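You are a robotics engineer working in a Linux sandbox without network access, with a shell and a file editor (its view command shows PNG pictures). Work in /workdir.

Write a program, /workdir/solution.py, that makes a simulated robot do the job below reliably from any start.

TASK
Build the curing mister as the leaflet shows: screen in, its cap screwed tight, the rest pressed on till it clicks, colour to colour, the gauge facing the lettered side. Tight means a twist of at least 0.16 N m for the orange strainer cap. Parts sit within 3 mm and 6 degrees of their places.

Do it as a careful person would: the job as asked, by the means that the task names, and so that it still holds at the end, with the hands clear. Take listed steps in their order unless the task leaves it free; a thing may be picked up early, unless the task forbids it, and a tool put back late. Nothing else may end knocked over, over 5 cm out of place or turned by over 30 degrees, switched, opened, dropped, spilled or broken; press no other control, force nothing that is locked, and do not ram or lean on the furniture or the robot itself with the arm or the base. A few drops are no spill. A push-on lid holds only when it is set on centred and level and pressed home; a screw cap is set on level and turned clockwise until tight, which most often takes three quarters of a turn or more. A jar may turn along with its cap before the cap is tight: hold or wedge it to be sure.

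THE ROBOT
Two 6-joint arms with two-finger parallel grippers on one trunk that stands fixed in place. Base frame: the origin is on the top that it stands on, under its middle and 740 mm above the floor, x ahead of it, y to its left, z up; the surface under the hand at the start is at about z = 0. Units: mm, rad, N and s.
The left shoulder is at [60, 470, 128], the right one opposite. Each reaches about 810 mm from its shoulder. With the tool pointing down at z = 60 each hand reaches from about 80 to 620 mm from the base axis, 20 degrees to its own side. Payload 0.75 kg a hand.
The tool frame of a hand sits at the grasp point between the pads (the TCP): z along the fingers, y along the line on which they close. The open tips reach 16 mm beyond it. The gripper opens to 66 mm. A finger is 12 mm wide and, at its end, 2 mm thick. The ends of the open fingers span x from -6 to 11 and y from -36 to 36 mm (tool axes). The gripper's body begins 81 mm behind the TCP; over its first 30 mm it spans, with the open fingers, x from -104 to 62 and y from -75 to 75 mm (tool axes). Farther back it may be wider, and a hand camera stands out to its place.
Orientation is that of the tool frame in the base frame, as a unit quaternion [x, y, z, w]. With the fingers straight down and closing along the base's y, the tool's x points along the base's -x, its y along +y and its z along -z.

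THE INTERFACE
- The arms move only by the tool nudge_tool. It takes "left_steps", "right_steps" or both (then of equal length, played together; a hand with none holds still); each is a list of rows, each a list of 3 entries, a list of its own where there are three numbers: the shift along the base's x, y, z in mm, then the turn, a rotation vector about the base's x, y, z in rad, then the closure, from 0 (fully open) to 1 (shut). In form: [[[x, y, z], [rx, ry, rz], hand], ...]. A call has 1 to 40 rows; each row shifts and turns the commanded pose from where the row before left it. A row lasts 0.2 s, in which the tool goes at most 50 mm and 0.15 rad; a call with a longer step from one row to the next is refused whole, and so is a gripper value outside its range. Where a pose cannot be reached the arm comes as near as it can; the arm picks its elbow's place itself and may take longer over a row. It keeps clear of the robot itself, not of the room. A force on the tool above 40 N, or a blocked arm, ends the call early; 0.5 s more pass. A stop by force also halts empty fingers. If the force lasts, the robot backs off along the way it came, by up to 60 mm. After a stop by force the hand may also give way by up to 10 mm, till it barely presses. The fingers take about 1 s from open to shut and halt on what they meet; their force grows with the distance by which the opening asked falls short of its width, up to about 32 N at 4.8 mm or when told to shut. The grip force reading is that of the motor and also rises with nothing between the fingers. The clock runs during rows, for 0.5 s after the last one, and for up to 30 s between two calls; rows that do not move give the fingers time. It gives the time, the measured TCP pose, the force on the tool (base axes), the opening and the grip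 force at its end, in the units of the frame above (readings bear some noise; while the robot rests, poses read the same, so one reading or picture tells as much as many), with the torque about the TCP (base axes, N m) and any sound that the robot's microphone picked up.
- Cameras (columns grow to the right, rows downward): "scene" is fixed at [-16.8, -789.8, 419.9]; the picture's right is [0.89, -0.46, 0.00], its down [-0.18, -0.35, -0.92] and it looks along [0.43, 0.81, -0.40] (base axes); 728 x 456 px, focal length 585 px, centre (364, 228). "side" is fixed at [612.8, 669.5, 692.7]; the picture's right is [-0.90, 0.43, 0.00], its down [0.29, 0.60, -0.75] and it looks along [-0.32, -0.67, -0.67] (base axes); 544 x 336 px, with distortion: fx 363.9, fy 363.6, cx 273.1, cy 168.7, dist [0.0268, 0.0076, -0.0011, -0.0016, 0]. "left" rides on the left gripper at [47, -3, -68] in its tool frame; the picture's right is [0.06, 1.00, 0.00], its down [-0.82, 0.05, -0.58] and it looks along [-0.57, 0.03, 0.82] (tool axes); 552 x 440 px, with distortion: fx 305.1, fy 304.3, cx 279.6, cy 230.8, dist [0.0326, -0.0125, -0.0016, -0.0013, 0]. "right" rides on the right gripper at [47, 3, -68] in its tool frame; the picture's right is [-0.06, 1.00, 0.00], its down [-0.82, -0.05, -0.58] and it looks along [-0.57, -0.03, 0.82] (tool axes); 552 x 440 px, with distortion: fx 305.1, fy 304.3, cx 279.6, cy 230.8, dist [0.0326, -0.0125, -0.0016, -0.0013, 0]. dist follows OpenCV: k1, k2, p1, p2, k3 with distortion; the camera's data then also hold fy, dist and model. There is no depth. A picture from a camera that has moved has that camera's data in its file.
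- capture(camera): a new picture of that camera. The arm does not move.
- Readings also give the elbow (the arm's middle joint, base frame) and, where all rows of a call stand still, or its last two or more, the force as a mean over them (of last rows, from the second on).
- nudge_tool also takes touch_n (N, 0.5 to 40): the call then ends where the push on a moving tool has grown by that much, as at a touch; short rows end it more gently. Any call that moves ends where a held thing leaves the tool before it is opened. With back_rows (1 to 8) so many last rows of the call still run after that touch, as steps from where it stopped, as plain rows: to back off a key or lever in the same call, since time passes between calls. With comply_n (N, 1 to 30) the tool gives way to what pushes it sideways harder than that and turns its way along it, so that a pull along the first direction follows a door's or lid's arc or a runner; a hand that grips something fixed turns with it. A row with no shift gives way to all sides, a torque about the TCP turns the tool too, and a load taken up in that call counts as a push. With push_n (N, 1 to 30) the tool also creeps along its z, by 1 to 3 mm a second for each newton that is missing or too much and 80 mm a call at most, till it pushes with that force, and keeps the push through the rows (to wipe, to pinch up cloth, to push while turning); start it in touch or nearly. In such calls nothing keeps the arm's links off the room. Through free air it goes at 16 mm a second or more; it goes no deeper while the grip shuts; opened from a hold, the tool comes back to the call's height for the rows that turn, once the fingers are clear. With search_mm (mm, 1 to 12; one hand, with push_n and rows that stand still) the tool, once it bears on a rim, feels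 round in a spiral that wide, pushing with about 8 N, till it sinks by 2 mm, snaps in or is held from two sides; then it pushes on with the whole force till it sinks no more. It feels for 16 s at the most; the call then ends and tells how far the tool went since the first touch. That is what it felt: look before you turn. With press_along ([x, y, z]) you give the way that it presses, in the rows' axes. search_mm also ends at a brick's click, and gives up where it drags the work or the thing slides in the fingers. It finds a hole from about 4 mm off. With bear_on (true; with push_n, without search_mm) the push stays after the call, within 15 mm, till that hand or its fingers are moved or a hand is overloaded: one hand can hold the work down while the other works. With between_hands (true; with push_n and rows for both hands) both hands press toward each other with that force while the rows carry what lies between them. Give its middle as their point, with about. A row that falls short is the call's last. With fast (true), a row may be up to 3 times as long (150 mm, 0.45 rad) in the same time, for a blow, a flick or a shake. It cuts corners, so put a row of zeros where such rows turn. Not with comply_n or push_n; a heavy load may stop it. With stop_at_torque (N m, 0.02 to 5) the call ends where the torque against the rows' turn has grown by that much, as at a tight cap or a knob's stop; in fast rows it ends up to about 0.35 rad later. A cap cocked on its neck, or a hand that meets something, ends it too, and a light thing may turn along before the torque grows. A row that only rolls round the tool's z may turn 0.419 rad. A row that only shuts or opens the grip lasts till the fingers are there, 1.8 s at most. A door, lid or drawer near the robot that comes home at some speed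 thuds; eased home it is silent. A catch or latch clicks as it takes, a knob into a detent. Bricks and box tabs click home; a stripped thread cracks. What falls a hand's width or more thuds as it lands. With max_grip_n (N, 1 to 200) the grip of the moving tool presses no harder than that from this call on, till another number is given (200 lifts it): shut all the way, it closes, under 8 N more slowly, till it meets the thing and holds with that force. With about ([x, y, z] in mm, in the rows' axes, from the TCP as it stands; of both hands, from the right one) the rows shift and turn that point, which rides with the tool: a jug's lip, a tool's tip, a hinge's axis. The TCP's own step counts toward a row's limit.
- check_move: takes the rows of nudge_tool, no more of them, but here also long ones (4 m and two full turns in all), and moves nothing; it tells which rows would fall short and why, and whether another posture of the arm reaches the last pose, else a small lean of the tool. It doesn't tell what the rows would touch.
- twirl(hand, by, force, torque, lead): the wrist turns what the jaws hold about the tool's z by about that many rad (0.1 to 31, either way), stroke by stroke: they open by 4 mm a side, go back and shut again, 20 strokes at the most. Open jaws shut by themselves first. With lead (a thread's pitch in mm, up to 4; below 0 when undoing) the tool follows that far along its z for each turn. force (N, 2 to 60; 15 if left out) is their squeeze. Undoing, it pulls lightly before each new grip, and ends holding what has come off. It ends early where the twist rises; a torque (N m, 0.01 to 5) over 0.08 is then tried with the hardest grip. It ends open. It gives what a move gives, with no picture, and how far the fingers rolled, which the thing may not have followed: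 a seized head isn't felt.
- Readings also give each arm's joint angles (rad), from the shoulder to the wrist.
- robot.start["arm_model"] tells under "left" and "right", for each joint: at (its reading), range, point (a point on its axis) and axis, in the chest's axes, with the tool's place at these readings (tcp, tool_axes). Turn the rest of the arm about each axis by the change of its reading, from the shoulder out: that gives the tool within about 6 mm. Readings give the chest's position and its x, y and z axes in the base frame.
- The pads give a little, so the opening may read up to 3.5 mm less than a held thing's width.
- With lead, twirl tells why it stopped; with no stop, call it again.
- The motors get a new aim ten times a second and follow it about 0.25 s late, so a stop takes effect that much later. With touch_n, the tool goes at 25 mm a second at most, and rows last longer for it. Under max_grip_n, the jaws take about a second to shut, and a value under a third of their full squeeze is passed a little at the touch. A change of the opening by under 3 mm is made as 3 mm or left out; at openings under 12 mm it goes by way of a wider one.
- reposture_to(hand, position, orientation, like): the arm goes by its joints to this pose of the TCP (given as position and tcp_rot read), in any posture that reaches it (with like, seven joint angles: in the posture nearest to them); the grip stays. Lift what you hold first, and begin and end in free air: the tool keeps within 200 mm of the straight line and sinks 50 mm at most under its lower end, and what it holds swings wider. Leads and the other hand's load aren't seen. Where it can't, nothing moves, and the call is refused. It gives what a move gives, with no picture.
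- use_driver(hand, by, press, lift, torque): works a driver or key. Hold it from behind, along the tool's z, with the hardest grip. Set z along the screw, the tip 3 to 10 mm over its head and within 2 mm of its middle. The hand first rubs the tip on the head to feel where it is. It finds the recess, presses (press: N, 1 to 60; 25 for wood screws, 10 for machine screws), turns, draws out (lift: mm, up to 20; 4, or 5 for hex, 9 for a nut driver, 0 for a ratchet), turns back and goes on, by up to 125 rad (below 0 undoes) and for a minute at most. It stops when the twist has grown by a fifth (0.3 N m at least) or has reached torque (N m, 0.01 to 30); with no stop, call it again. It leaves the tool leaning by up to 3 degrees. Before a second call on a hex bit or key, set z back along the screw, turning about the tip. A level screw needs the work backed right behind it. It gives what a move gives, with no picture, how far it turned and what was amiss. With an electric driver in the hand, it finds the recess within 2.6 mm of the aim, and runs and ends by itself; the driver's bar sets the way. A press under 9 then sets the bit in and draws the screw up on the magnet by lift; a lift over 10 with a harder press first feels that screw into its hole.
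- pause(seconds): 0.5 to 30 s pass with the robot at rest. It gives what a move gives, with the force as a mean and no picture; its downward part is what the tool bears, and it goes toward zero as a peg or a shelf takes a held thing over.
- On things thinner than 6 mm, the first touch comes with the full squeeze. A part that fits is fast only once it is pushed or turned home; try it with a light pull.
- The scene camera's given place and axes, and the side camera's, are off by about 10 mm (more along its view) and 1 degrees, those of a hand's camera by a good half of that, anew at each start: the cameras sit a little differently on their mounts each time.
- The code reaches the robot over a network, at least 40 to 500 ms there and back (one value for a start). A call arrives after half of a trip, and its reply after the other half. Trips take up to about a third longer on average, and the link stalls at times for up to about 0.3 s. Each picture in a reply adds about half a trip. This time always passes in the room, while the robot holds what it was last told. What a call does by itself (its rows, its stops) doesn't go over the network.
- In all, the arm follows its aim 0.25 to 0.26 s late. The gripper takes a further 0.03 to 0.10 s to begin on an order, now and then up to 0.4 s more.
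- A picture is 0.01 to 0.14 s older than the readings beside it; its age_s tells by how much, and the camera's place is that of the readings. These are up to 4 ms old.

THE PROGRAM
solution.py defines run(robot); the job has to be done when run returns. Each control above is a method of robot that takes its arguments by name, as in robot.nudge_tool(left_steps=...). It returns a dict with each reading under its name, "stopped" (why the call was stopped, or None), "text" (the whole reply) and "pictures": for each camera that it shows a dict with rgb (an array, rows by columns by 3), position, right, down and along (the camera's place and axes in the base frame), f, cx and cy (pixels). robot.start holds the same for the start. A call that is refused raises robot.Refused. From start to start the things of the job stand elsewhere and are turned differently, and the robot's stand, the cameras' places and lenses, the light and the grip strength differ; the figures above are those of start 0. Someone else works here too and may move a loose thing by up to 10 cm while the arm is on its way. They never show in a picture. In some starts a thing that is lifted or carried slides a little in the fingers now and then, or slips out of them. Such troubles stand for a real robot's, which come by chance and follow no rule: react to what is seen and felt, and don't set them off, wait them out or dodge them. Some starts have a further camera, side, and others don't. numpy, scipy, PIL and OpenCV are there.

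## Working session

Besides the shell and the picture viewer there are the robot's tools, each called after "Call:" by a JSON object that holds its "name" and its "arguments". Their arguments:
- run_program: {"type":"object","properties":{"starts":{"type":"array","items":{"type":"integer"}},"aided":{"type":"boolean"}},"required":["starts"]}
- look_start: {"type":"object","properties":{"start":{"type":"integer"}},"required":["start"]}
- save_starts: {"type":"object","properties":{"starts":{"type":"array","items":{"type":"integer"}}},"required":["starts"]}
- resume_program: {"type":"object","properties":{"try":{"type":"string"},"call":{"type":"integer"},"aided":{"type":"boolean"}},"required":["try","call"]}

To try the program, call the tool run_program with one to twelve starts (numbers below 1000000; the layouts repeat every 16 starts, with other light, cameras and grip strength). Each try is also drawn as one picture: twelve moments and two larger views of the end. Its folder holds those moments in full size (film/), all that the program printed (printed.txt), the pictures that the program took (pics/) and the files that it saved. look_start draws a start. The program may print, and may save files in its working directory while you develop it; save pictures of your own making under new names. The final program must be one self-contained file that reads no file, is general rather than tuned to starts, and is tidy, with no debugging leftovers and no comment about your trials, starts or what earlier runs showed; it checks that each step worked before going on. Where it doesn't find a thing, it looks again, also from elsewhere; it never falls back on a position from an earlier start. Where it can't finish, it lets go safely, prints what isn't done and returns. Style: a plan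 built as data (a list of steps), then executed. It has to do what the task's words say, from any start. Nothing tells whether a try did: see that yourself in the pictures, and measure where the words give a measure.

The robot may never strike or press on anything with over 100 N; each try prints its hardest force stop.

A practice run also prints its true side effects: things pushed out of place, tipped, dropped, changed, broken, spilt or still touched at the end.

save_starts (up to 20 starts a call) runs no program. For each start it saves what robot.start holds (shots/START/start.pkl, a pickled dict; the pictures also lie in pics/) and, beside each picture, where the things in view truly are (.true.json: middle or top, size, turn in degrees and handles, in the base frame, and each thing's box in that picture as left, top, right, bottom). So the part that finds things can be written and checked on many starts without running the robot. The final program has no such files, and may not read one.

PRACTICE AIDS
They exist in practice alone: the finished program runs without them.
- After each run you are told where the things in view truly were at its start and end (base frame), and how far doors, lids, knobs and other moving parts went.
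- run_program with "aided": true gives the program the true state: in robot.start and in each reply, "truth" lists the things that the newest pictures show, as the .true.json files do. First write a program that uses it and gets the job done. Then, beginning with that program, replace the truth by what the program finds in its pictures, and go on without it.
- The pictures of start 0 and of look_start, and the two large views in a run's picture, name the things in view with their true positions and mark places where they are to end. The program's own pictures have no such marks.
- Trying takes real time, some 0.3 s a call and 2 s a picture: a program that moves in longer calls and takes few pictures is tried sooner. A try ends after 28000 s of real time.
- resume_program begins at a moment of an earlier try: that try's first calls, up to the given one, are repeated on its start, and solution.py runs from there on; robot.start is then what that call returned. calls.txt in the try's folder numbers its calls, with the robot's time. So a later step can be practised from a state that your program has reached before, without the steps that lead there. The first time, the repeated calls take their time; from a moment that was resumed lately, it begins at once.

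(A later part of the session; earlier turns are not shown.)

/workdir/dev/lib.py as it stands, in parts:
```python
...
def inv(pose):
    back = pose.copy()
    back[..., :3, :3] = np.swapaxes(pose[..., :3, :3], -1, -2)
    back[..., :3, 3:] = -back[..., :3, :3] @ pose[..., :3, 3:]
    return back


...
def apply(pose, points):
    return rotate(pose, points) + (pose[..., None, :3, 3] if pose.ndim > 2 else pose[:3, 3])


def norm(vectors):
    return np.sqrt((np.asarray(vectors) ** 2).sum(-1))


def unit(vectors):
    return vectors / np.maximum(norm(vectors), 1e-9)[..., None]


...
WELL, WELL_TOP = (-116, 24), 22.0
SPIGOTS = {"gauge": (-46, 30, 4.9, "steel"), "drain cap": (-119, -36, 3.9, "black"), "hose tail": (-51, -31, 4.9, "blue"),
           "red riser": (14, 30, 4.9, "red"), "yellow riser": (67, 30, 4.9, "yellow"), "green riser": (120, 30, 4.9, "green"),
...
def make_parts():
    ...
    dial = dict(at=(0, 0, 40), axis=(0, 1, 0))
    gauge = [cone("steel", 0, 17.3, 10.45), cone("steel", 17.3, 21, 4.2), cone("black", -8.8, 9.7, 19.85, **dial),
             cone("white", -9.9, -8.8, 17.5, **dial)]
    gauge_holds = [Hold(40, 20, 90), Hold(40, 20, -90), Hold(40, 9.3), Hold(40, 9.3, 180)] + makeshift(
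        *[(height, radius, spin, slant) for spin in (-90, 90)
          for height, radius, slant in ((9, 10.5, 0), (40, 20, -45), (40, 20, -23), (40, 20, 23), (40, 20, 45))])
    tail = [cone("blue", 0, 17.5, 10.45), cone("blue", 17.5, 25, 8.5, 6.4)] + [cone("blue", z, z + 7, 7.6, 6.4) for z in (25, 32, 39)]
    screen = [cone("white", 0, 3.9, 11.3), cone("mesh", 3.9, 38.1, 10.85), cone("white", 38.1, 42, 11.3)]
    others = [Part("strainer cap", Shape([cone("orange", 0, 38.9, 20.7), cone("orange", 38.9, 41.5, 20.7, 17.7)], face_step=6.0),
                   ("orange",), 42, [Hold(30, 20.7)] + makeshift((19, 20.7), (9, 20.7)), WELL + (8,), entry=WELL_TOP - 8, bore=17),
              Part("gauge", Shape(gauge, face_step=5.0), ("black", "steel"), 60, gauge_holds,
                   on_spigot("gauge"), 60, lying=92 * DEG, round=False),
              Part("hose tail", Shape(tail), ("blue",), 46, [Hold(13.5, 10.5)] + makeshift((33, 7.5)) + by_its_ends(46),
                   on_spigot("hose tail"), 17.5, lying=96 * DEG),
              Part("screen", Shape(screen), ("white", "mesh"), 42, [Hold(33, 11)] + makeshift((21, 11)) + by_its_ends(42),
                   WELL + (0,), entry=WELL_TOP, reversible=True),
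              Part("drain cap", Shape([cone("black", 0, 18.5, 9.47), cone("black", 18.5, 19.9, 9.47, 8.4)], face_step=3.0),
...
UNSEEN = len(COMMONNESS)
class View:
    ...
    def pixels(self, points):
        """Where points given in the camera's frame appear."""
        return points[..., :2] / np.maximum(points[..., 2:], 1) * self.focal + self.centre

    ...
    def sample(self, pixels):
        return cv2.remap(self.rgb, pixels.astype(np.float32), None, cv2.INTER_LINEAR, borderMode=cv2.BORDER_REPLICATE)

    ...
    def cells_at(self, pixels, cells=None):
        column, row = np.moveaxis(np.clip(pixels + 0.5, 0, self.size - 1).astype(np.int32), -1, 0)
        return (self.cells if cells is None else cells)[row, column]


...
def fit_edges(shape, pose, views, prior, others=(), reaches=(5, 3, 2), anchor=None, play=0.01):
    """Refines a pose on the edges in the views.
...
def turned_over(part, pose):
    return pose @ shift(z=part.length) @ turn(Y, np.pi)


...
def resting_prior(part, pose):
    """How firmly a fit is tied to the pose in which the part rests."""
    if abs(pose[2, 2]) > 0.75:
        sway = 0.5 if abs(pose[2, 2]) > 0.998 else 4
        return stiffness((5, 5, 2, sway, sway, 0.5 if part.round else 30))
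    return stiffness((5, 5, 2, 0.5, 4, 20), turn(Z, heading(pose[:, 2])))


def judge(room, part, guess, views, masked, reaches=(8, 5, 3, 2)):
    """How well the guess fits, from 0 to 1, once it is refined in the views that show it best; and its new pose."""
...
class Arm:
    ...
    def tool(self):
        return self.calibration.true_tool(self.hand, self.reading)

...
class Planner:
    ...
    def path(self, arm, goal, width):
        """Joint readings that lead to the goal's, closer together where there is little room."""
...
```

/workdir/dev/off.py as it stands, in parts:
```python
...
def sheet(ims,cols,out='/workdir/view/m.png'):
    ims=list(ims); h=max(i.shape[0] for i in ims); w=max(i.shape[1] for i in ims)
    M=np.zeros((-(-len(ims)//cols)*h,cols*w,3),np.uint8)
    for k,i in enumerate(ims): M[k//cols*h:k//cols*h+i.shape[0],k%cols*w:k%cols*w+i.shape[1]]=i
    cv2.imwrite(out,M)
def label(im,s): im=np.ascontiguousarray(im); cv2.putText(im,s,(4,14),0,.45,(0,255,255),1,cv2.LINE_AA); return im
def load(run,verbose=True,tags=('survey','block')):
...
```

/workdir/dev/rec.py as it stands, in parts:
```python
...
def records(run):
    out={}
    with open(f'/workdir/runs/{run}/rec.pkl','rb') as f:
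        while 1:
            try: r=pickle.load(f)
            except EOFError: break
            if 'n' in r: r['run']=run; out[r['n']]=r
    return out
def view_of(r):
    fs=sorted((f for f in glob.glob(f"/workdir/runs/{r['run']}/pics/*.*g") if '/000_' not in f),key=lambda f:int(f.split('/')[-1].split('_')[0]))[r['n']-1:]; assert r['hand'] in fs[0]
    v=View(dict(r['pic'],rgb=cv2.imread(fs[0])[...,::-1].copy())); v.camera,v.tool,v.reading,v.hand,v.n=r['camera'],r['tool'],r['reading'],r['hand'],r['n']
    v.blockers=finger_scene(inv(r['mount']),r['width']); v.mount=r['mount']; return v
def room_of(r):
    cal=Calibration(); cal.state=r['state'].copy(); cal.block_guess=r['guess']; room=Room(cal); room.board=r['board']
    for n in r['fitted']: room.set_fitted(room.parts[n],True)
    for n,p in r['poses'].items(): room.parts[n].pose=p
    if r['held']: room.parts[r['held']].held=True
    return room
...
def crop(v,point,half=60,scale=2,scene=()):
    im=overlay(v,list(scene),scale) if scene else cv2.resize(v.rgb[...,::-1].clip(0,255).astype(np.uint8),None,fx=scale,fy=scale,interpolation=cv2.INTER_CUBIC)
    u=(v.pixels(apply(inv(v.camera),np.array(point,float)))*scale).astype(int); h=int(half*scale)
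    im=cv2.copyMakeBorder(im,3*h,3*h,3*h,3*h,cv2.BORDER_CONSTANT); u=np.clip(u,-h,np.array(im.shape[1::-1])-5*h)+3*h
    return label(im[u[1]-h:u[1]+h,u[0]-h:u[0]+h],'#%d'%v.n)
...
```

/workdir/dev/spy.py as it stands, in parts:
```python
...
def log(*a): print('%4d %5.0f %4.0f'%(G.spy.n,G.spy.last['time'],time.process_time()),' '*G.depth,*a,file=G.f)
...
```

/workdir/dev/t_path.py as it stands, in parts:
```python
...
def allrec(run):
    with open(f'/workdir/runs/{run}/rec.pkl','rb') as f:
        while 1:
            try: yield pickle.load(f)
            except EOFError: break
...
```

View /workdir/view/m.png

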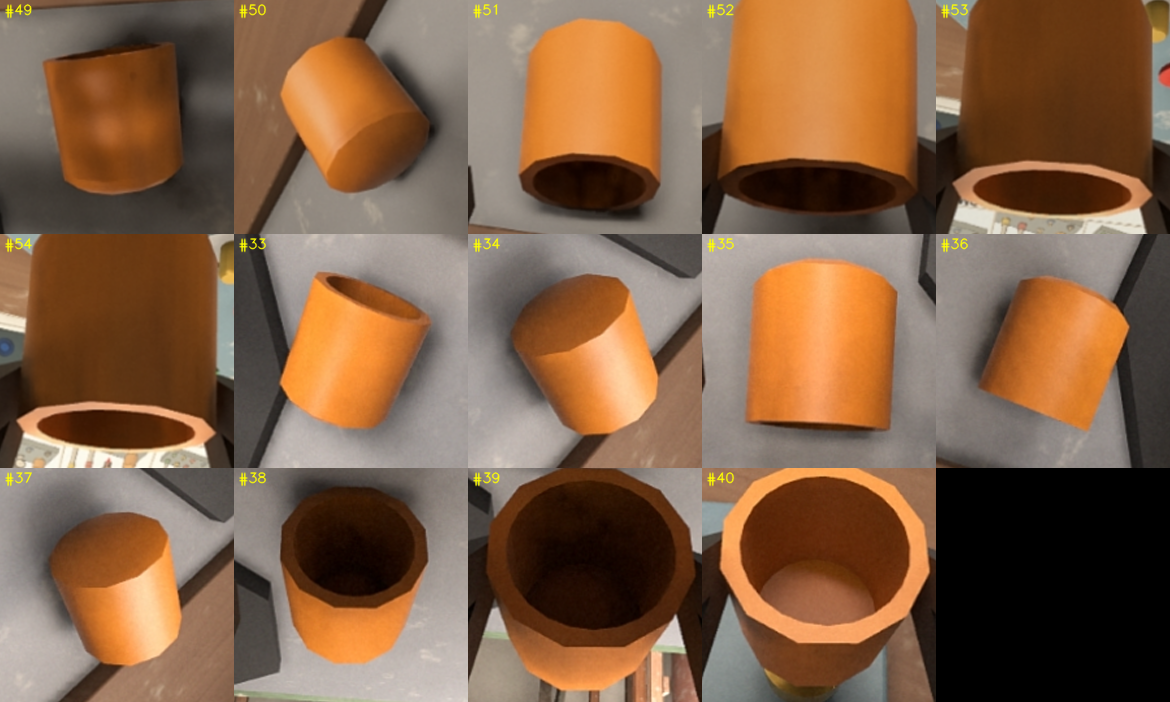

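```bash
cd /workdir/dev; cat > t_bore.py <<'E'
from t_path import *
import os
out=[]
for d in sorted(glob.glob('/workdir/runs/0[12]*_start*')):
    run=d.split('/')[-1]
    if not os.path.exists(d+'/rec.pkl') or int(run[:3])<15: continue
    try: R=records(run)
    except Exception as e: print(run,e); continue
    ns=sorted(R)
    for name in ('strainer cap','drain cap'):
        for n in ns:
            r=R[n]
            if r['held']!=name or n-1 not in R or R[n-1]['held']: continue
            # pick view n-1, in hand n, inspect n-2,n-3
            if n+1 not in R: continue
            try:
                v=view_of(r); room=room_of(r); p=room.parts[name]
                g=R[n+1]['grasp'] if R[n+1]['held']==name else r['grasp']
                items=[('hand',v,v.tool@g)]
                P=R[n-1]['poses'].get(name)
                if P is None: continue
                for m,kind in ((n-1,'pick'),(n-2,'insp'),(n-3,'insp')):
                    v=view_of(R[m])
                    if norm(v.camera[:3,3]-P[:3,3])>300: continue
                    me,Q=judge(room_of(R[n-1]),p,P,[v],[v.cells],(12,8,5,3,2)) if 0 else (1,fit_edges(p.shape,P,[v],resting_prior(p,P),(),(12,8,5,3,2)))
                    if Q.support>.45: items.append((kind,v,Q.pose))
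            except Exception as e: print(run,n,repr(e)); continue
            for kind,v,Q in items:
                for flip,pose in ((0,Q),(1,turned_over(p,Q))):
                    seen=inv(v.camera)@pose; facing=unit(seen[:3,3])@seen[:3,2]
                    if facing>.15:
                        a=np.linspace(0,2*np.pi,24,endpoint=False); ring=np.c_[np.cos(a),np.sin(a),np.zeros(24)]
                        radii=np.arange(0,p.holds[0].radius+2,.25)
                        px=v.pixels(apply(seen,(radii[:,None,None]*ring).reshape(-1,3)).reshape(-1,24,3))
                        out.append(dict(run=run,n=v.n,name=name,kind=kind,flip=flip,facing=facing,radii=radii,rgb=v.sample(px),vis=v.cells_at(px)!=UNSEEN,im=crop(v,pose[:3,3],40 if name=='drain cap' else 100,1.5 if name=='drain cap' else .6),dist=norm(seen[:3,3])))
pickle.dump(out,open('bore.pkl','wb')); print(len(out))
E
time python3 t_bore.py
```

```text
221
real	0m16.496s
user	0m14.219s
sys	0m0.657s
```

```bash
cd /workdir/dev; cat > t_bore2.py <<'E'
from off import *
O=pickle.load(open('bore.pkl','rb'))
def metric(o,bore,R,fi,fo,q):
    g=np.log(o['rgb'].mean(2)+8); i=int(round(fi*4)); k=int(round(fo*4)); vis=o['vis'][i]&o['vis'][k]
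    if vis.sum()<12: return np.nan
    return np.percentile((g[k]-g[i])[vis],q)
import sys
name=sys.argv[1]
bore,R=(17,20.7) if name=='strainer cap' else (4.3,9.47)
L=[o for o in O if o['name']==name and o['facing']>.25]
ims=[]
for o in sorted(L,key=lambda o:(o['flip'],o['facing'])):
    a=metric(o,bore,R,.55*bore,(bore+R)/2,50); b=metric(o,bore,R,.7*bore,(bore+R)/2,25)
    im=label(o['im'].copy(),''); 
    for k,s in enumerate(('%s %s f%d'%(o['run'][:3]+o['run'][-2:],o['kind'][0],o['flip']),'%.2f'%o['facing'],'%.2f %.2f'%(a,b))): cv2.putText(im,s,(2,(28,100,115)[k]),0,.42,(0,255,0),1,cv2.LINE_AA)
    ims.append(im)
print(len(ims)); sheet(ims,13)
E
python3 t_bore2.py "strainer cap"
```

```text
113
```

View /workdir/view/m.png

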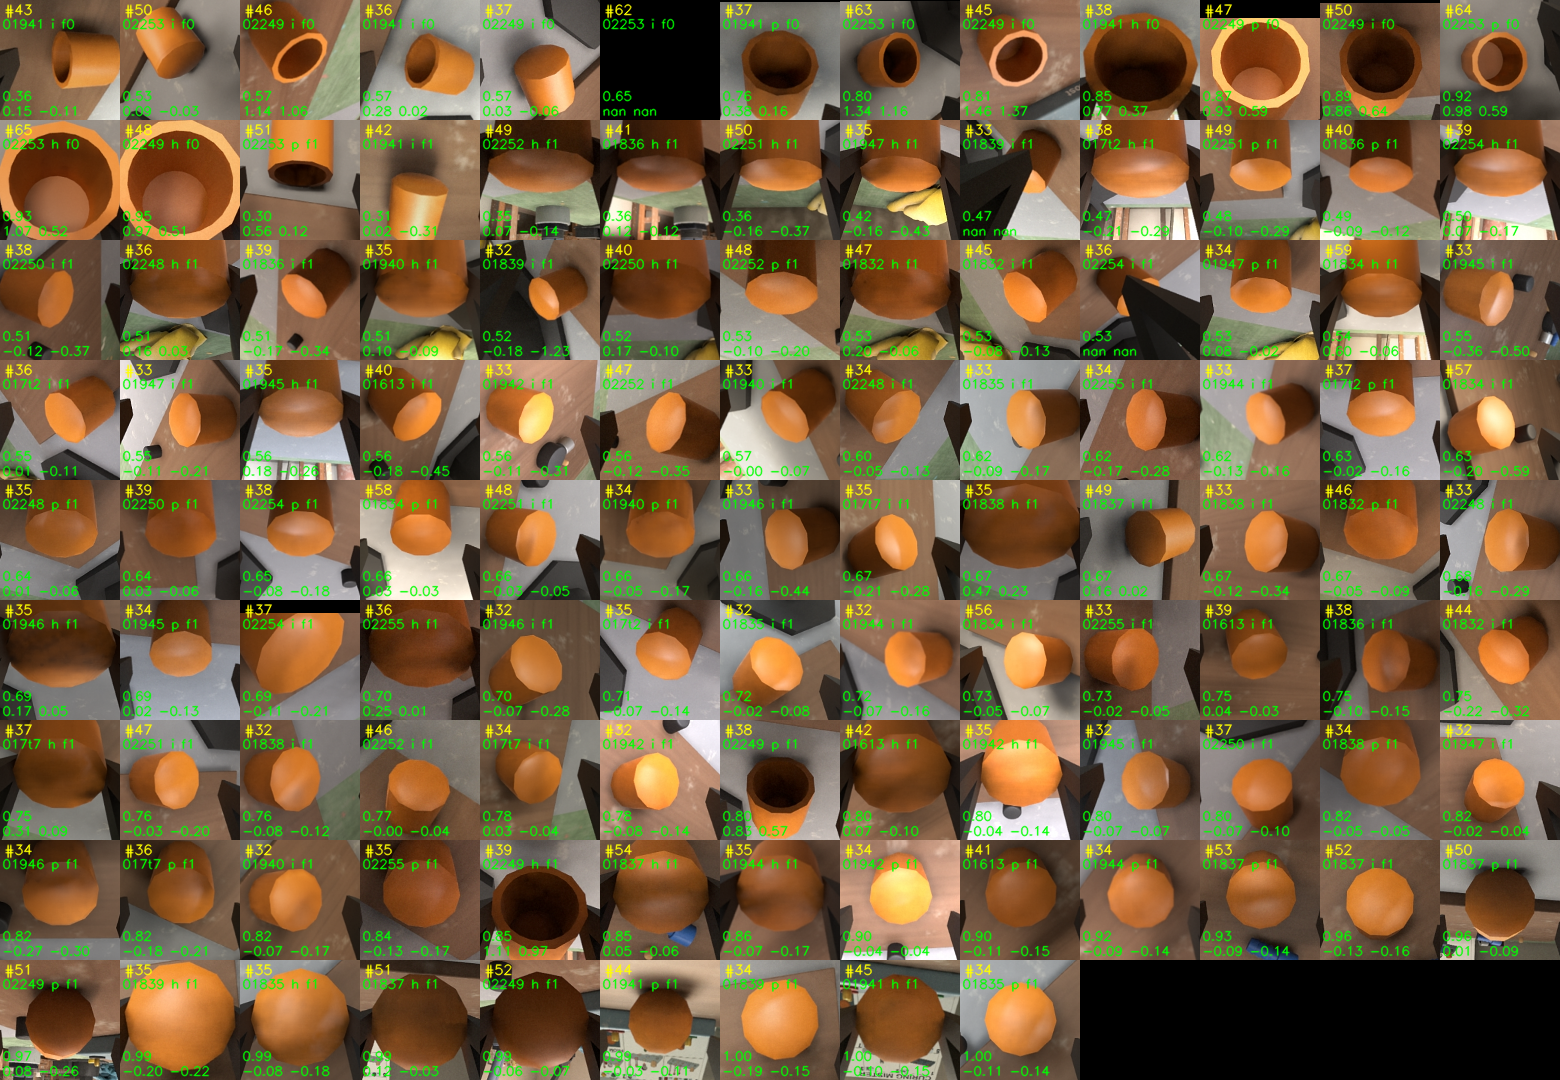

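```bash
cd /workdir/dev; cat > t_bore3.py <<'E'
from off import *
O=pickle.load(open('bore.pkl','rb'))
wrong={('022_start53',50),('022_start49',37),('022_start53',51),('022_start49',38),('022_start49',39)}
def step(o,bore,half,win,q,signed=True):
    g=np.log(o['rgb'].mean(2)+8); h=int(half*4); idx=np.arange(int((bore-win)*4),int((bore+win)*4)+1)
    d=g[idx+h]-g[idx-h]; d=d if signed else abs(d)
    vis=o['vis'][idx[0]-h]&o['vis'][idx[-1]+h]
    if vis.sum()<12: return np.nan
    return np.percentile(d.max(0)[vis],q)
for name,bore in (('strainer cap',17),('drain cap',4.3)):
  L=[o for o in O if o['name']==name and o['facing']>.3]
  op=np.array([(o['flip']==0)!=((o['run'],o['n']) in wrong and name=='strainer cap') for o in L])
  for half in (.75,1.25):
    for win in (.75,1.5):
      for q in (15,30,50):
       for signed in (True,False):
        m=np.array([step(o,bore,half,win,q,signed) for o in L]); ok=~np.isnan(m)
        print(name,half,win,q,signed,'open',np.sort(m[op&ok])[:5],'closed',np.sort(m[~op&ok])[-5:])
E
python3 t_bore3.py; python3 t_bore2.py "drain cap"
```

```text
strainer cap 0.75 0.75 15 True open [-0.04  0.    0.05  0.2   0.22] closed [0.01 0.02 0.03 0.04 0.07]
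strainer cap 0.75 0.75 15 False open [0.05 0.09 0.12 0.2  0.22] closed [0.07 0.07 0.07 0.07 0.08]
strainer cap 0.75 0.75 30 True open [-0.01  0.12  0.34  0.35  0.35] closed [0.03 0.04 0.05 0.09 0.11]
strainer cap 0.75 0.75 30 False open [0.09 0.19 0.34 0.35 0.35] closed [0.09 0.09 0.1  0.11 0.13]
strainer cap 0.75 0.75 50 True open [0.1  0.3  0.53 0.58 0.6 ] closed [0.12 0.12 0.2  0.32 0.47]
strainer cap 0.75 0.75 50 False open [0.17 0.3  0.53 0.58 0.6 ] closed [0.18 0.19 0.2  0.32 0.47]
strainer cap 0.75 1.5 15 True open [-0.    0.02  0.05  0.2   0.28] closed [0.04 0.05 0.07 0.08 0.08]
strainer cap 0.75 1.5 15 False open [0.05 0.09 0.12 0.2  0.28] closed [0.08 0.08 0.08 0.08 0.1 ]
strainer cap 0.75 1.5 30 True open [0.02 0.12 0.34 0.35 0.45] closed [0.06 0.07 0.08 0.1  0.14]
strainer cap 0.75 1.5 30 False open [0.1  0.19 0.34 0.35 0.45] closed [0.11 0.12 0.12 0.14 0.14]
strainer cap 0.75 1.5 50 True open [0.1  0.3  0.53 0.63 0.65] closed [0.19 0.22 0.23 0.35 0.47]
strainer cap 0.75 1.5 50 False open [0.17 0.3  0.53 0.63 0.65] closed [0.22 0.23 0.31 0.35 0.47]
strainer cap 1.25 0.75 15 True open [-0.07 -0.01  0.06  0.24  0.31] closed [0.01 0.04 0.04 0.06 0.1 ]
strainer cap 1.25 0.75 15 False open [0.06 0.1  0.13 0.24 0.31] closed [0.09 0.1  0.11 0.12 0.12]
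strainer cap 1.25 0.75 30 True open [-0.02  0.12  0.33  0.38  0.49] closed [0.06 0.06 0.08 0.14 0.17]
strainer cap 1.25 0.75 30 False open [0.12 0.21 0.33 0.38 0.49] closed [0.12 0.14 0.17 0.17 0.19]
strainer cap 1.25 0.75 50 True open [0.15 0.37 0.56 0.64 0.7 ] closed [0.15 0.24 0.25 0.36 0.54]
strainer cap 1.25 0.75 50 False open [0.22 0.37 0.56 0.64 0.7 ] closed [0.24 0.25 0.26 0.36 0.54]
strainer cap 1.25 1.5 15 True open [-0.03  0.03  0.06  0.24  0.36] closed [0.07 0.09 0.1  0.15 0.21]
strainer cap 1.25 1.5 15 False open [0.08 0.1  0.13 0.24 0.36] closed [0.13 0.13 0.15 0.18 0.21]
strainer cap 1.25 1.5 30 True open [-0.    0.12  0.33  0.38  0.53] closed [0.14 0.16 0.19 0.24 0.27]
strainer cap 1.25 1.5 30 False open [0.12 0.21 0.33 0.38 0.53] closed [0.19 0.19 0.23 0.24 0.27]
strainer cap 1.25 1.5 50 True open [0.15 0.37 0.56 0.72 0.77] closed [0.32 0.34 0.34 0.36 0.55]
strainer cap 1.25 1.5 50 False open [0.22 0.37 0.56 0.72 0.77] closed [0.34 0.36 0.36 0.53 0.55]
drain cap 0.75 0.75 15 True open [0.37 0.61] closed [0.03 0.03 0.03 0.04 0.06]
drain cap 0.75 0.75 15 False open [0.37 0.61] closed [0.07 0.07 0.08 0.08 0.09]
drain cap 0.75 0.75 30 True open [0.57 0.7 ] closed [0.05 0.07 0.07 0.07 0.09]
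drain cap 0.75 0.75 30 False open [0.57 0.7 ] closed [0.09 0.09 0.09 0.11 0.11]
drain cap 0.75 0.75 50 True open [0.63 0.89] closed [0.07 0.09 0.1  0.1  0.11]
drain cap 0.75 0.75 50 False open [0.63 0.89] closed [0.11 0.12 0.12 0.13 0.16]
drain cap 0.75 1.5 15 True open [0.37 0.61] closed [0.04 0.05 0.07 0.08 0.1 ]
drain cap 0.75 1.5 15 False open [0.37 0.61] closed [0.1  0.1  0.1  0.1  0.11]
drain cap 0.75 1.5 30 True open [0.57 0.7 ] closed [0.07 0.09 0.1  0.1  0.12]
drain cap 0.75 1.5 30 False open [0.57 0.7 ] closed [0.11 0.12 0.12 0.13 0.13]
drain cap 0.75 1.5 50 True open [0.65 0.89] closed [0.1  0.11 0.13 0.13 0.14]
drain cap 0.75 1.5 50 False open [0.65 0.89] closed [0.13 0.15 0.15 0.16 0.2 ]
drain cap 1.25 0.75 15 True open [0.4  0.74] closed [0.02 0.02 0.03 0.05 0.07]
drain cap 1.25 0.75 15 False open [0.4  0.74] closed [0.08 0.08 0.08 0.09 0.1 ]
drain cap 1.25 0.75 30 True open [0.59 0.82] closed [0.05 0.05 0.07 0.08 0.1 ]
drain cap 1.25 0.75 30 False open [0.59 0.82] closed [0.1  0.11 0.11 0.11 0.14]
drain cap 1.25 0.75 50 True open [0.77 0.95] closed [0.1  0.13 0.13 0.13 0.14]
drain cap 1.25 0.75 50 False open [0.77 0.95] closed [0.14 0.16 0.16 0.17 0.23]
drain cap 1.25 1.5 15 True open [0.4  0.74] closed [0.04 0.05 0.05 0.06 0.08]
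drain cap 1.25 1.5 15 False open [0.4  0.74] closed [0.1  0.1  0.1  0.12 0.16]
drain cap 1.25 1.5 30 True open [0.59 0.82] closed [0.08 0.09 0.09 0.11 0.16]
drain cap 1.25 1.5 30 False open [0.59 0.82] closed [0.14 0.14 0.16 0.18 0.2 ]
drain cap 1.25 1.5 50 True open [0.79 0.95] closed [0.14 0.15 0.17 0.18 0.19]
drain cap 1.25 1.5 50 False open [0.79 0.95] closed [0.17 0.19 0.2  0.23 0.33]
105
```

View /workdir/view/m.png

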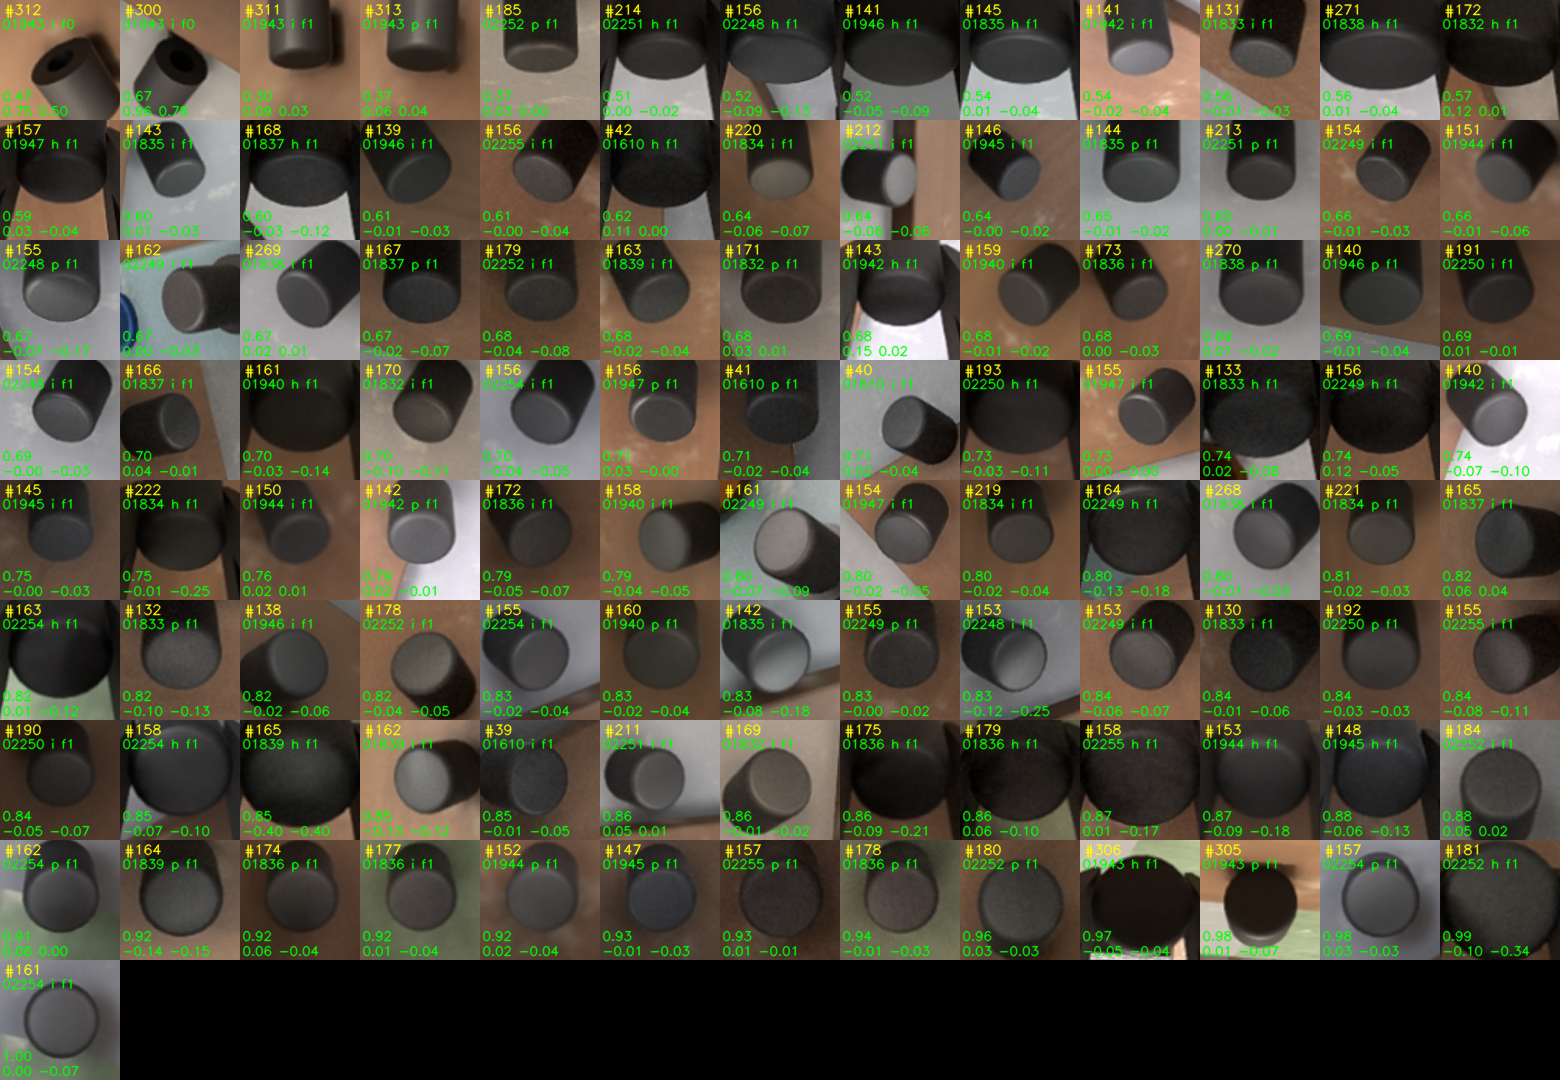

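```bash
cd /workdir; for r in 51 52; do awk '/drop_in screen/{f=1} f{print} /DONE screen/{exit}' runs/022_start$r/log.txt | grep -v "locate\|settle> True" | cut -c1-170; done | head -110
```

```text
  76   105   17  drop_in screen
  76   105   17   inspect screen
  84   134   17   route> left lean 12 r 11 cost 2.3 spot None
  84   134   17   pick screen
  88   145   17    judge #27 0.81 moved [ 2.   1.9 -0.1  1.4 -0.4 -0. ] err [-1.9  0.6 -1.6] tilt 1/0
  93   153   17    find_in_hand> #28 sup 0.89 n 132 change [-0.3  0.2  0.3 -0.2 -0.9  0. ] y -0.0 w 20.7 err [-1.6  0.7 -1.2] tilt 1/0
  93   153   17   lower_onto 
  96   161   18    find_in_hand> #29 sup 0.86 n 132 change [ 0.4 -0.  -0.3  0.   0.2 -0. ] y -0.1 w 20.7 err [-6.6 -3.6 -1.6] tilt 0/2
  96   161   18    take_in> #29 True sup 0.88 n 156 moved [-0.4 -0.4 -0.  -0. ]
  98   164   18    find_in_hand> #30 sup 0.84 n 130 change [ 0.   0.  -0.  -0.1  0.   0. ] y -0.0 w 20.7 err [-5.7 -3.6 -1. ] tilt 0/2
  98   164   18    take_in> #30 True sup 0.91 n 151 moved [ 0.1 -0.1  0.1  0. ]
 101   172   18    wiggle_to> over [ 0.8 -1.  16.6] entry 22.0 F [10.7, -11.8, 11.0] T [0.08, 0.13, 0.02] w 20.7
 103   174   18     find_in_hand> #31 sup 0.79 n 119 change [ 3.   0.2 -9.2 -0.5 14.3  0.1] y 0.2 w 20.7 err [-5.1 -3.9 -0.9] tilt 13/16
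 103   174   18     take_in> #31 True sup 0.84 n 154 moved [ 0.2 -0.4 -1.3  0.1]
 103   174   18    slides_in> False [ 1.08 -0.05 18.73]
 105   176   18    find_in_hand> #32 sup 0.87 n 139 change [-0.4 -0.1 -0.7  0.1  0.8 -0.1] y 0.1 w 20.7 err [-5.3 -3.8  0.1] tilt 1/4
 105   176   18    take_in> #32 True sup 0.92 n 130 moved [ 0.4 -1.2 -0.8  0.4]
 105   176   18    SETBACK in lower_onto it has shifted in the fingers
 105   176   18  recover 
 108   181   18   put_aside 
 108   181   18    set_down [473.13 341.6   12.  ]
 112   188   18     let_go F [1.4, -2.7, 8.2] T [0.16, 0.39, -0.01] w 20.7
 117   193   19     judge #33 0.88 moved [ 0.3 -0.7 -1.8 -0.3 -1.2  0. ] err [-1.5 -3.5 -1.8] tilt 1/0
 117   193   19  drop_in screen
 117   193   19   route> left lean 12 r 11 cost 2.3 spot None
 117   193   19   pick screen
 120   196   19    judge #34 0.81 moved [-1.1  0.2  0.1 -0.2 -0.3 -0. ] err [-2.7 -3.2 -1.7] tilt 2/0
 126   203   19    settle> False [ 0.  -0.9 -1.9]
 129   207   19    find_in_hand> #35 sup 0.83 n 138 change [-0.7  0.3 -0.2 -0.4 -0.   0.1] y -0.0 w 20.7 err [-2.5 -2.3 -0.8] tilt 2/1
 129   207   19   lower_onto 
 132   211   19    find_in_hand> #36 sup 0.89 n 137 change [ 0.1 -0.  -0.1 -0.   0.1  0. ] y -0.0 w 20.7 err [-6.6 -3.1 -1.3] tilt 0/1
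 132   211   19    take_in> #36 True sup 0.93 n 124 moved [ 0.   0.3  0.3 -0.1]
 134   214   19    find_in_hand> #37 sup 0.84 n 135 change [-0.1 -0.  -0.   0.  -0.1 -0. ] y -0.1 w 20.7 err [-6.1 -2.7 -1.6] tilt 0/2
 134   214   19    take_in> #37 True sup 0.86 n 172 moved [ 0.1 -0.  -0.2  0. ]
 140   220   19    settle> False [ 0.8 -0.4  1.9]
 141   225   19    wiggle_to> over [ 0.7 -0.6 19. ] entry 22.0 F [-1.7, 2.0, 6.4] T [-0.17, -0.34, 0.0] w 20.7
 143   228   19     find_in_hand> #38 sup 0.86 n 117 change [ 4.2  0.2 -7.1 -0.6 16.8  0.2] y 0.2 w 20.7 err [-5.6 -3.1 -0.6] tilt 15/18
 143   228   19     take_in> #38 True sup 0.89 n 142 moved [ 0.2 -0.2 -1.7  0. ]
 143   228   19    slides_in> False [ 0.18  0.24 18.23]
 145   230   20    find_in_hand> #39 sup 0.84 n 145 change [-0.   0.  -0.1 -0.1  0.2  0. ] y 0.2 w 20.7 err [-5.5 -3.  -0.2] tilt 0/3
 145   230   20    take_in> #39 True sup 0.92 n 130 moved [ 0.4 -1.1 -0.4  0.3]
 145   230   20    SETBACK in lower_onto it has shifted in the fingers
 145   230   20  recover 
 148   235   20   put_aside 
 148   235   20    set_down [ 144.21 -132.91    0.  ]
 153   244   20     let_go F [0.5, -6.8, 8.6] T [0.44, -0.02, -0.03] w 20.7
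 158   249   20     judge #40 0.64 moved [ 0.5  0.9 -2.3 -1.  -0.3  0. ] err [-7.9 -1.  -2.3] tilt 1/0
 158   249   20  drop_in screen
 158   249   20   route> left lean 12 r 11 cost 3.0 spot None
 158   249   20   pick screen
 161   252   20    judge #41 0.70 moved [-0.3  1.5  0.2 -0.4 -0.1  0. ] err [-8.3  0.6 -2.1] tilt 1/0
 169   263   20    find_in_hand> #42 sup 0.83 n 128 change [-2.2  0.1 -0.1 -0.1 -0.2  0. ] y -0.1 w 20.7 err [-8.7  0.  -1.9] tilt 2/0
 169   263   20   lower_onto 
 172   267   20    find_in_hand> #43 sup 0.83 n 130 change [ 0.2  0.  -0.2  0.   0.2 -0. ] y -0.0 w 20.7 err [-6.2 -2.9 -1.2] tilt 1/2
 172   267   20    take_in> #43 True sup 0.90 n 177 moved [-0.1  0.2  0.7 -0.1]
 174   269   21    find_in_hand> #44 sup 0.86 n 129 change [ 0.1  0.  -0.1 -0.   0.   0. ] y 0.0 w 20.7 err [-5.8 -2.6 -1.4] tilt 0/1
 174   269   21    take_in> #44 True sup 0.90 n 157 moved [-0.1  0.3  0.5 -0.1]
 177   277   21    wiggle_to> over [ 2.2 -1.6 10.2] entry 22.0 F [4.2, -6.6, 5.3] T [0.21, 0.28, 0.0] w 20.7
 179   279   21     find_in_hand> #45 sup 0.70 n 66 change [-2.2 -0.2 -0.5  0.2 -5.1 -0. ] y -0.2 w 20.7 err [-7.3 -1.2 -0.5] tilt 4/4
 179   279   21     take_in> #45 True sup 0.88 n 175 moved [ 0.  -0.4 -0.6  0.1]
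 179   279   21    slides_in> True [-0.45  0.46  1.61]
 179   279   21   let_go F [2.5, -2.1, 6.7] T [0.28, 0.31, 0.02] w 20.7
 184   285   21     take_in> #46 True sup 0.89 n 178 moved [-0.1  0.2  0.5 -0.1]
 184   285   21    fit_on_seat> #46 [ 0.2 -0.2 -0.4 -0.4  0.1 -0. ]
 184   285   21   sits_right> True err [-7.6 -1.6 -0.1] tilt 0/0 TRUE off [-0. -0.  0.] tilt 0 yaw -180 blk [323.0, 78.0] -172.0
 184   285   21  drop_in> DONE screen
  96   132   24  drop_in screen
  96   132   24   inspect screen
 107   173   26   route> left lean 64 r 11 cost 6.5 spot None
 107   173   26   pick screen
 112   189   26    judge #27 0.74 moved [ 0.7  2.  -0.3  0.1 -1.9 -1. ] err [ 1.4 -2.1 -2.2] tilt 86/90
 117   197   26    find_in_hand> #28 sup 0.62 n 183 change [ 0.6  0.4 -0.2 -0.3 -2.3  0.5] y 0.2 w 22.0 err [ 1.6 -2.3 -1.2] tilt 84/90
 117   197   26   lower_onto 
 120   204   26    find_in_hand> #29 sup 0.61 n 176 change [ 0.5  0.2  0.3  0.1  3.6 -0.3] y 0.4 w 22.0 err [-3.5 -7.1 -0.7] tilt 4/174
 120   204   26    take_in> #29 False sup 0.00 n 0 moved [0. 0. 0. 0.]
 120   204   26    SETBACK in lower_onto the block is not where it was
 120   204   26  recover 
 122   206   26   find_block 
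 128   220   27    take_in> #30 True sup 0.93 n 826 moved [-1.8  4.2  1.1  0.2]
 132   229   27    take_in> #31 True sup 0.98 n 666 moved [-0.6  0.1 -0.2 -0.1]
 132   229   27   put_aside 
 132   229   27    set_down [352.26 395.42  12.  ]
 138   246   27     let_go F [-9.1, -0.2, 11.8] T [-0.15, 0.34, -0.2] w 22.0
 143   252   28     judge #32 0.61 moved [1.6 1.7 1.5 0.  0.  0. ] err [ 2.8 -4.7  1.5] tilt 0/180
 143   252   28  drop_in screen
 143   252   28   route> left lean 24 r 11 cost 3.9 spot None
 143   252   28   pick screen
 146   256   28    judge #33 0.90 moved [ 0.   0.4 -2.7 -0.5  0.9  0. ] err [ 3.1 -4.1 -1.2] tilt 1/180
 151   264   28    find_in_hand> #34 sup 0.80 n 148 change [-1.8  0.2 -0.8 -0.3 -0.7  0.1] y 0.2 w 20.5 err [ 3.8 -4.4 -0.8] tilt 1/180
 151   264   28   lower_onto 
 154   271   28    find_in_hand> #35 sup 0.83 n 149 change [-0.  -0.   0.1  0.  -0.2 -0. ] y 0.2 w 20.5 err [-1.9 -5.8 -0.8] tilt 0/178
 154   271   28    take_in> #35 True sup 0.92 n 149 moved [-1.3 -0.5 -0.4  0.1]
 156   273   28    find_in_hand> #36 sup 0.85 n 140 change [-0.5 -0.1  1.8  0.2 -3.3 -0.1] y 0.1 w 20.5 err [-2.  -5.3 -1.7] tilt 3/178
 156   273   28    take_in> #36 True sup 0.91 n 175 moved [0.1 0.1 0.3 0. ]
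 160   283   28    wiggle_to> over [ 0.2  0.6 14.3] entry 22.0 F [12.4, -21.1, 13.2] T [0.21, 0.18, -0.07] w 20.9
 162   286   29     find_in_hand> #37 sup 0.86 n 94 change [ -1.2   0.1 -11.6  -0.1  19.3   0. ] y 0.2 w 20.5 err [-1.6 -5.3 -1.2] tilt 19/157
 162   286   29     take_in> #37 True sup 0.94 n 113 moved [ 0.2 -0.1 -0.4  0. ]
 162   286   29    slides_in> False [-0.49  0.31 13.68]
 164   288   29    find_in_hand> #38 sup 0.71 n 140 change [-1.4 -0.1  1.   0.  -3.6 -0. ] y 0.1 w 20.5 err [-1.4 -5.5 -1. ] tilt 3/179
 164   288   29    take_in> #38 True sup 0.92 n 156 moved [ 0.  -0.4 -1.3  0.1]
 164   288   29    SETBACK in lower_onto it has shifted in the fingers
 164   288   29  recover 
 167   293   29   put_aside 
 167   293   29    set_down [485.46  41.25  12.  ]
 172   302   29     let_go F [0.6, 1.4, 8.3] T [0.25, 0.29, 0.0] w 20.5
 177   308   29     judge #39 0.67 moved [ 1.1  0.8 -0.9 -0.6 -0.9  0. ] err [ 1.8 -7.6 -0.9] tilt 1/180
 177   308   29  drop_in screen
 177   308   29   route> left lean 24 r 11 cost 3.8 spot None
 177   308   29   pick screen
 180   311   29    judge #40 0.91 moved [-0.7  0.8  0.3 -0.4 -0.7  0. ] err [ 0.8 -6.7 -0.6] tilt 2/180
```

```bash
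cd /workdir; for d in runs/01[89]_* runs/02*; do echo -n "$d: "; awk '/drop_in screen/{f=1} f{print} /DONE screen/{exit}' $d/log.txt | grep "route\|wiggle_to\|SETBACK\|slides_in" | sed -E 's/.*route> (left|right) lean (-?[0-9]+).*spot (None)?.*/L\2\3/; s/.*wiggle_to> over \[(.*)\] entry.*/(\1)/; s/.*SETBACK.*/SB/; s/.*slides_in> (True|False).*/\1/' | tr -s ' \n' ' '; echo; done | cut -c1-260
```

```text
runs/018_start32: L0None SB L0None ( 0.3 0.6 14.4) 
runs/018_start33: L0None (-0.7 1.1 18.9) ( 0.5 1. 17.6) 
runs/018_start34: L-34None (-1.9 0.4 15.8) 
runs/018_start35: L12None (-0.7 0.3 17.8) 
runs/018_start36: L44None SB L-34None SB L34None (-0.4 -0.4 16.5) 
runs/018_start37: L0None ( 0.9 0.2 17.8) 
runs/018_start38: L12None (-0.3 -0.5 11.4) 
runs/018_start39: L0None (-0.5 0.2 15.5) 
runs/019_start40: L0None (-1. -0.6 14.8) 
runs/019_start41: L24None SB L0None (-2.7 -0.2 10.5) 
runs/019_start42: L0None (-2.5 -2.5 11.2) 
runs/019_start43: L44None (-0. -1.2 17.4) SB SB SB SB SB L-34 L44None (-1. -2.1 12.2) (-1.4 -2.2 12. ) (-2.6 -2.6 12.3) (-2.6 -0.8 12.1) (-0.5 3. 1.3) L34 L34None (-0.6 -0.8 11.9) (-1. -2.9 11.7) (-1.6 -0.7 12.1) (-3.6 -3.4 11.7) (0.3 2.6 1.4) L34None ( 0.2 -1
runs/019_start44: L0None ( 0.3 -1.6 11.9) 
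runs/019_start45: L0None (-2.1 2.5 11.8) 
runs/019_start46: L12None ( 1.8 0.8 12.6) 
runs/019_start47: L34None ( 0.2 -1.4 16.9) 
runs/020_start0: 
runs/021_start0: 
runs/021_start2: 
runs/022_start48: L0None ( 2.2 -0.6 12. ) True 
runs/022_start49: L0None (-2.3 -1.5 14.2) True 
runs/022_start50: L24None ( 2.6 -3.2 8.3) True 
runs/022_start51: L12None ( 0.8 -1. 16.6) False SB L12None ( 0.7 -0.6 19. ) False SB L12None ( 2.2 -1.6 10.2) True 
runs/022_start52: L64None SB L24None ( 0.2 0.6 14.3) False SB L24None ( 2. -0.3 15.9) True 
runs/022_start53: L0None (0.9 1.6 9.2) True 
runs/022_start54: L12None ( 2.3 -4.8 6.9) True 
runs/022_start55: L0None (-1.6 1.8 15. ) True awk: fatal: cannot open file `runs/020_start0/log.txt' for reading: No such file or directory
awk: fatal: cannot open file `runs/021_start0/log.txt' for reading: No such file or directory
awk: fatal: cannot open file `runs/021_start2/log.txt' for reading: No such file or directory
```

```bash
cd /workdir; for d in runs/01[0-7]*; do [ -f $d/log.txt ] && (echo -n "$d: "; awk '/drop_in screen/{f=1} f{print} /DONE screen/{exit}' $d/log.txt | grep -o "find_in_hand.* w [0-9.]*" | grep -o "w [0-9.]*" | tr '\n' ' '; echo); done | grep "w "; grep -l "screen" dev/exp*.py; grep -n "max_grip" dev/exp*.py | head
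```

```text
runs/016_start13: w 20.7 w 20.7 w 20.7 
runs/017_start2: w 20.8 w 20.8 w 20.8 
runs/017_start7: w 20.8 w 20.8 w 20.8 
dev/exp2.py
dev/exp8.py
dev/exp9.py
dev/exp8.py:23:        arm.straight(T[0]); arm.settle(T[0],apply(T[0],PAD),1.0,1.5,4); arm.set_width(0,max_grip_n=10); log('closed',status(arm),arm.reply[arm.hand+'_grip_force'])
dev/exp9.py:19:        arm.straight(T[0]); arm.settle(T[0],apply(T[0],PAD),1.0,1.5,4); arm.set_width(0,max_grip_n=grip); log('closed',status(arm),arm.reply[arm.hand+'_grip_force'])
dev/exp9.py:30:                if stuck%2==0: grip+=7; arm.set_width(0,max_grip_n=grip); log('grip',grip,arm.reply[arm.hand+'_grip_force'])
```

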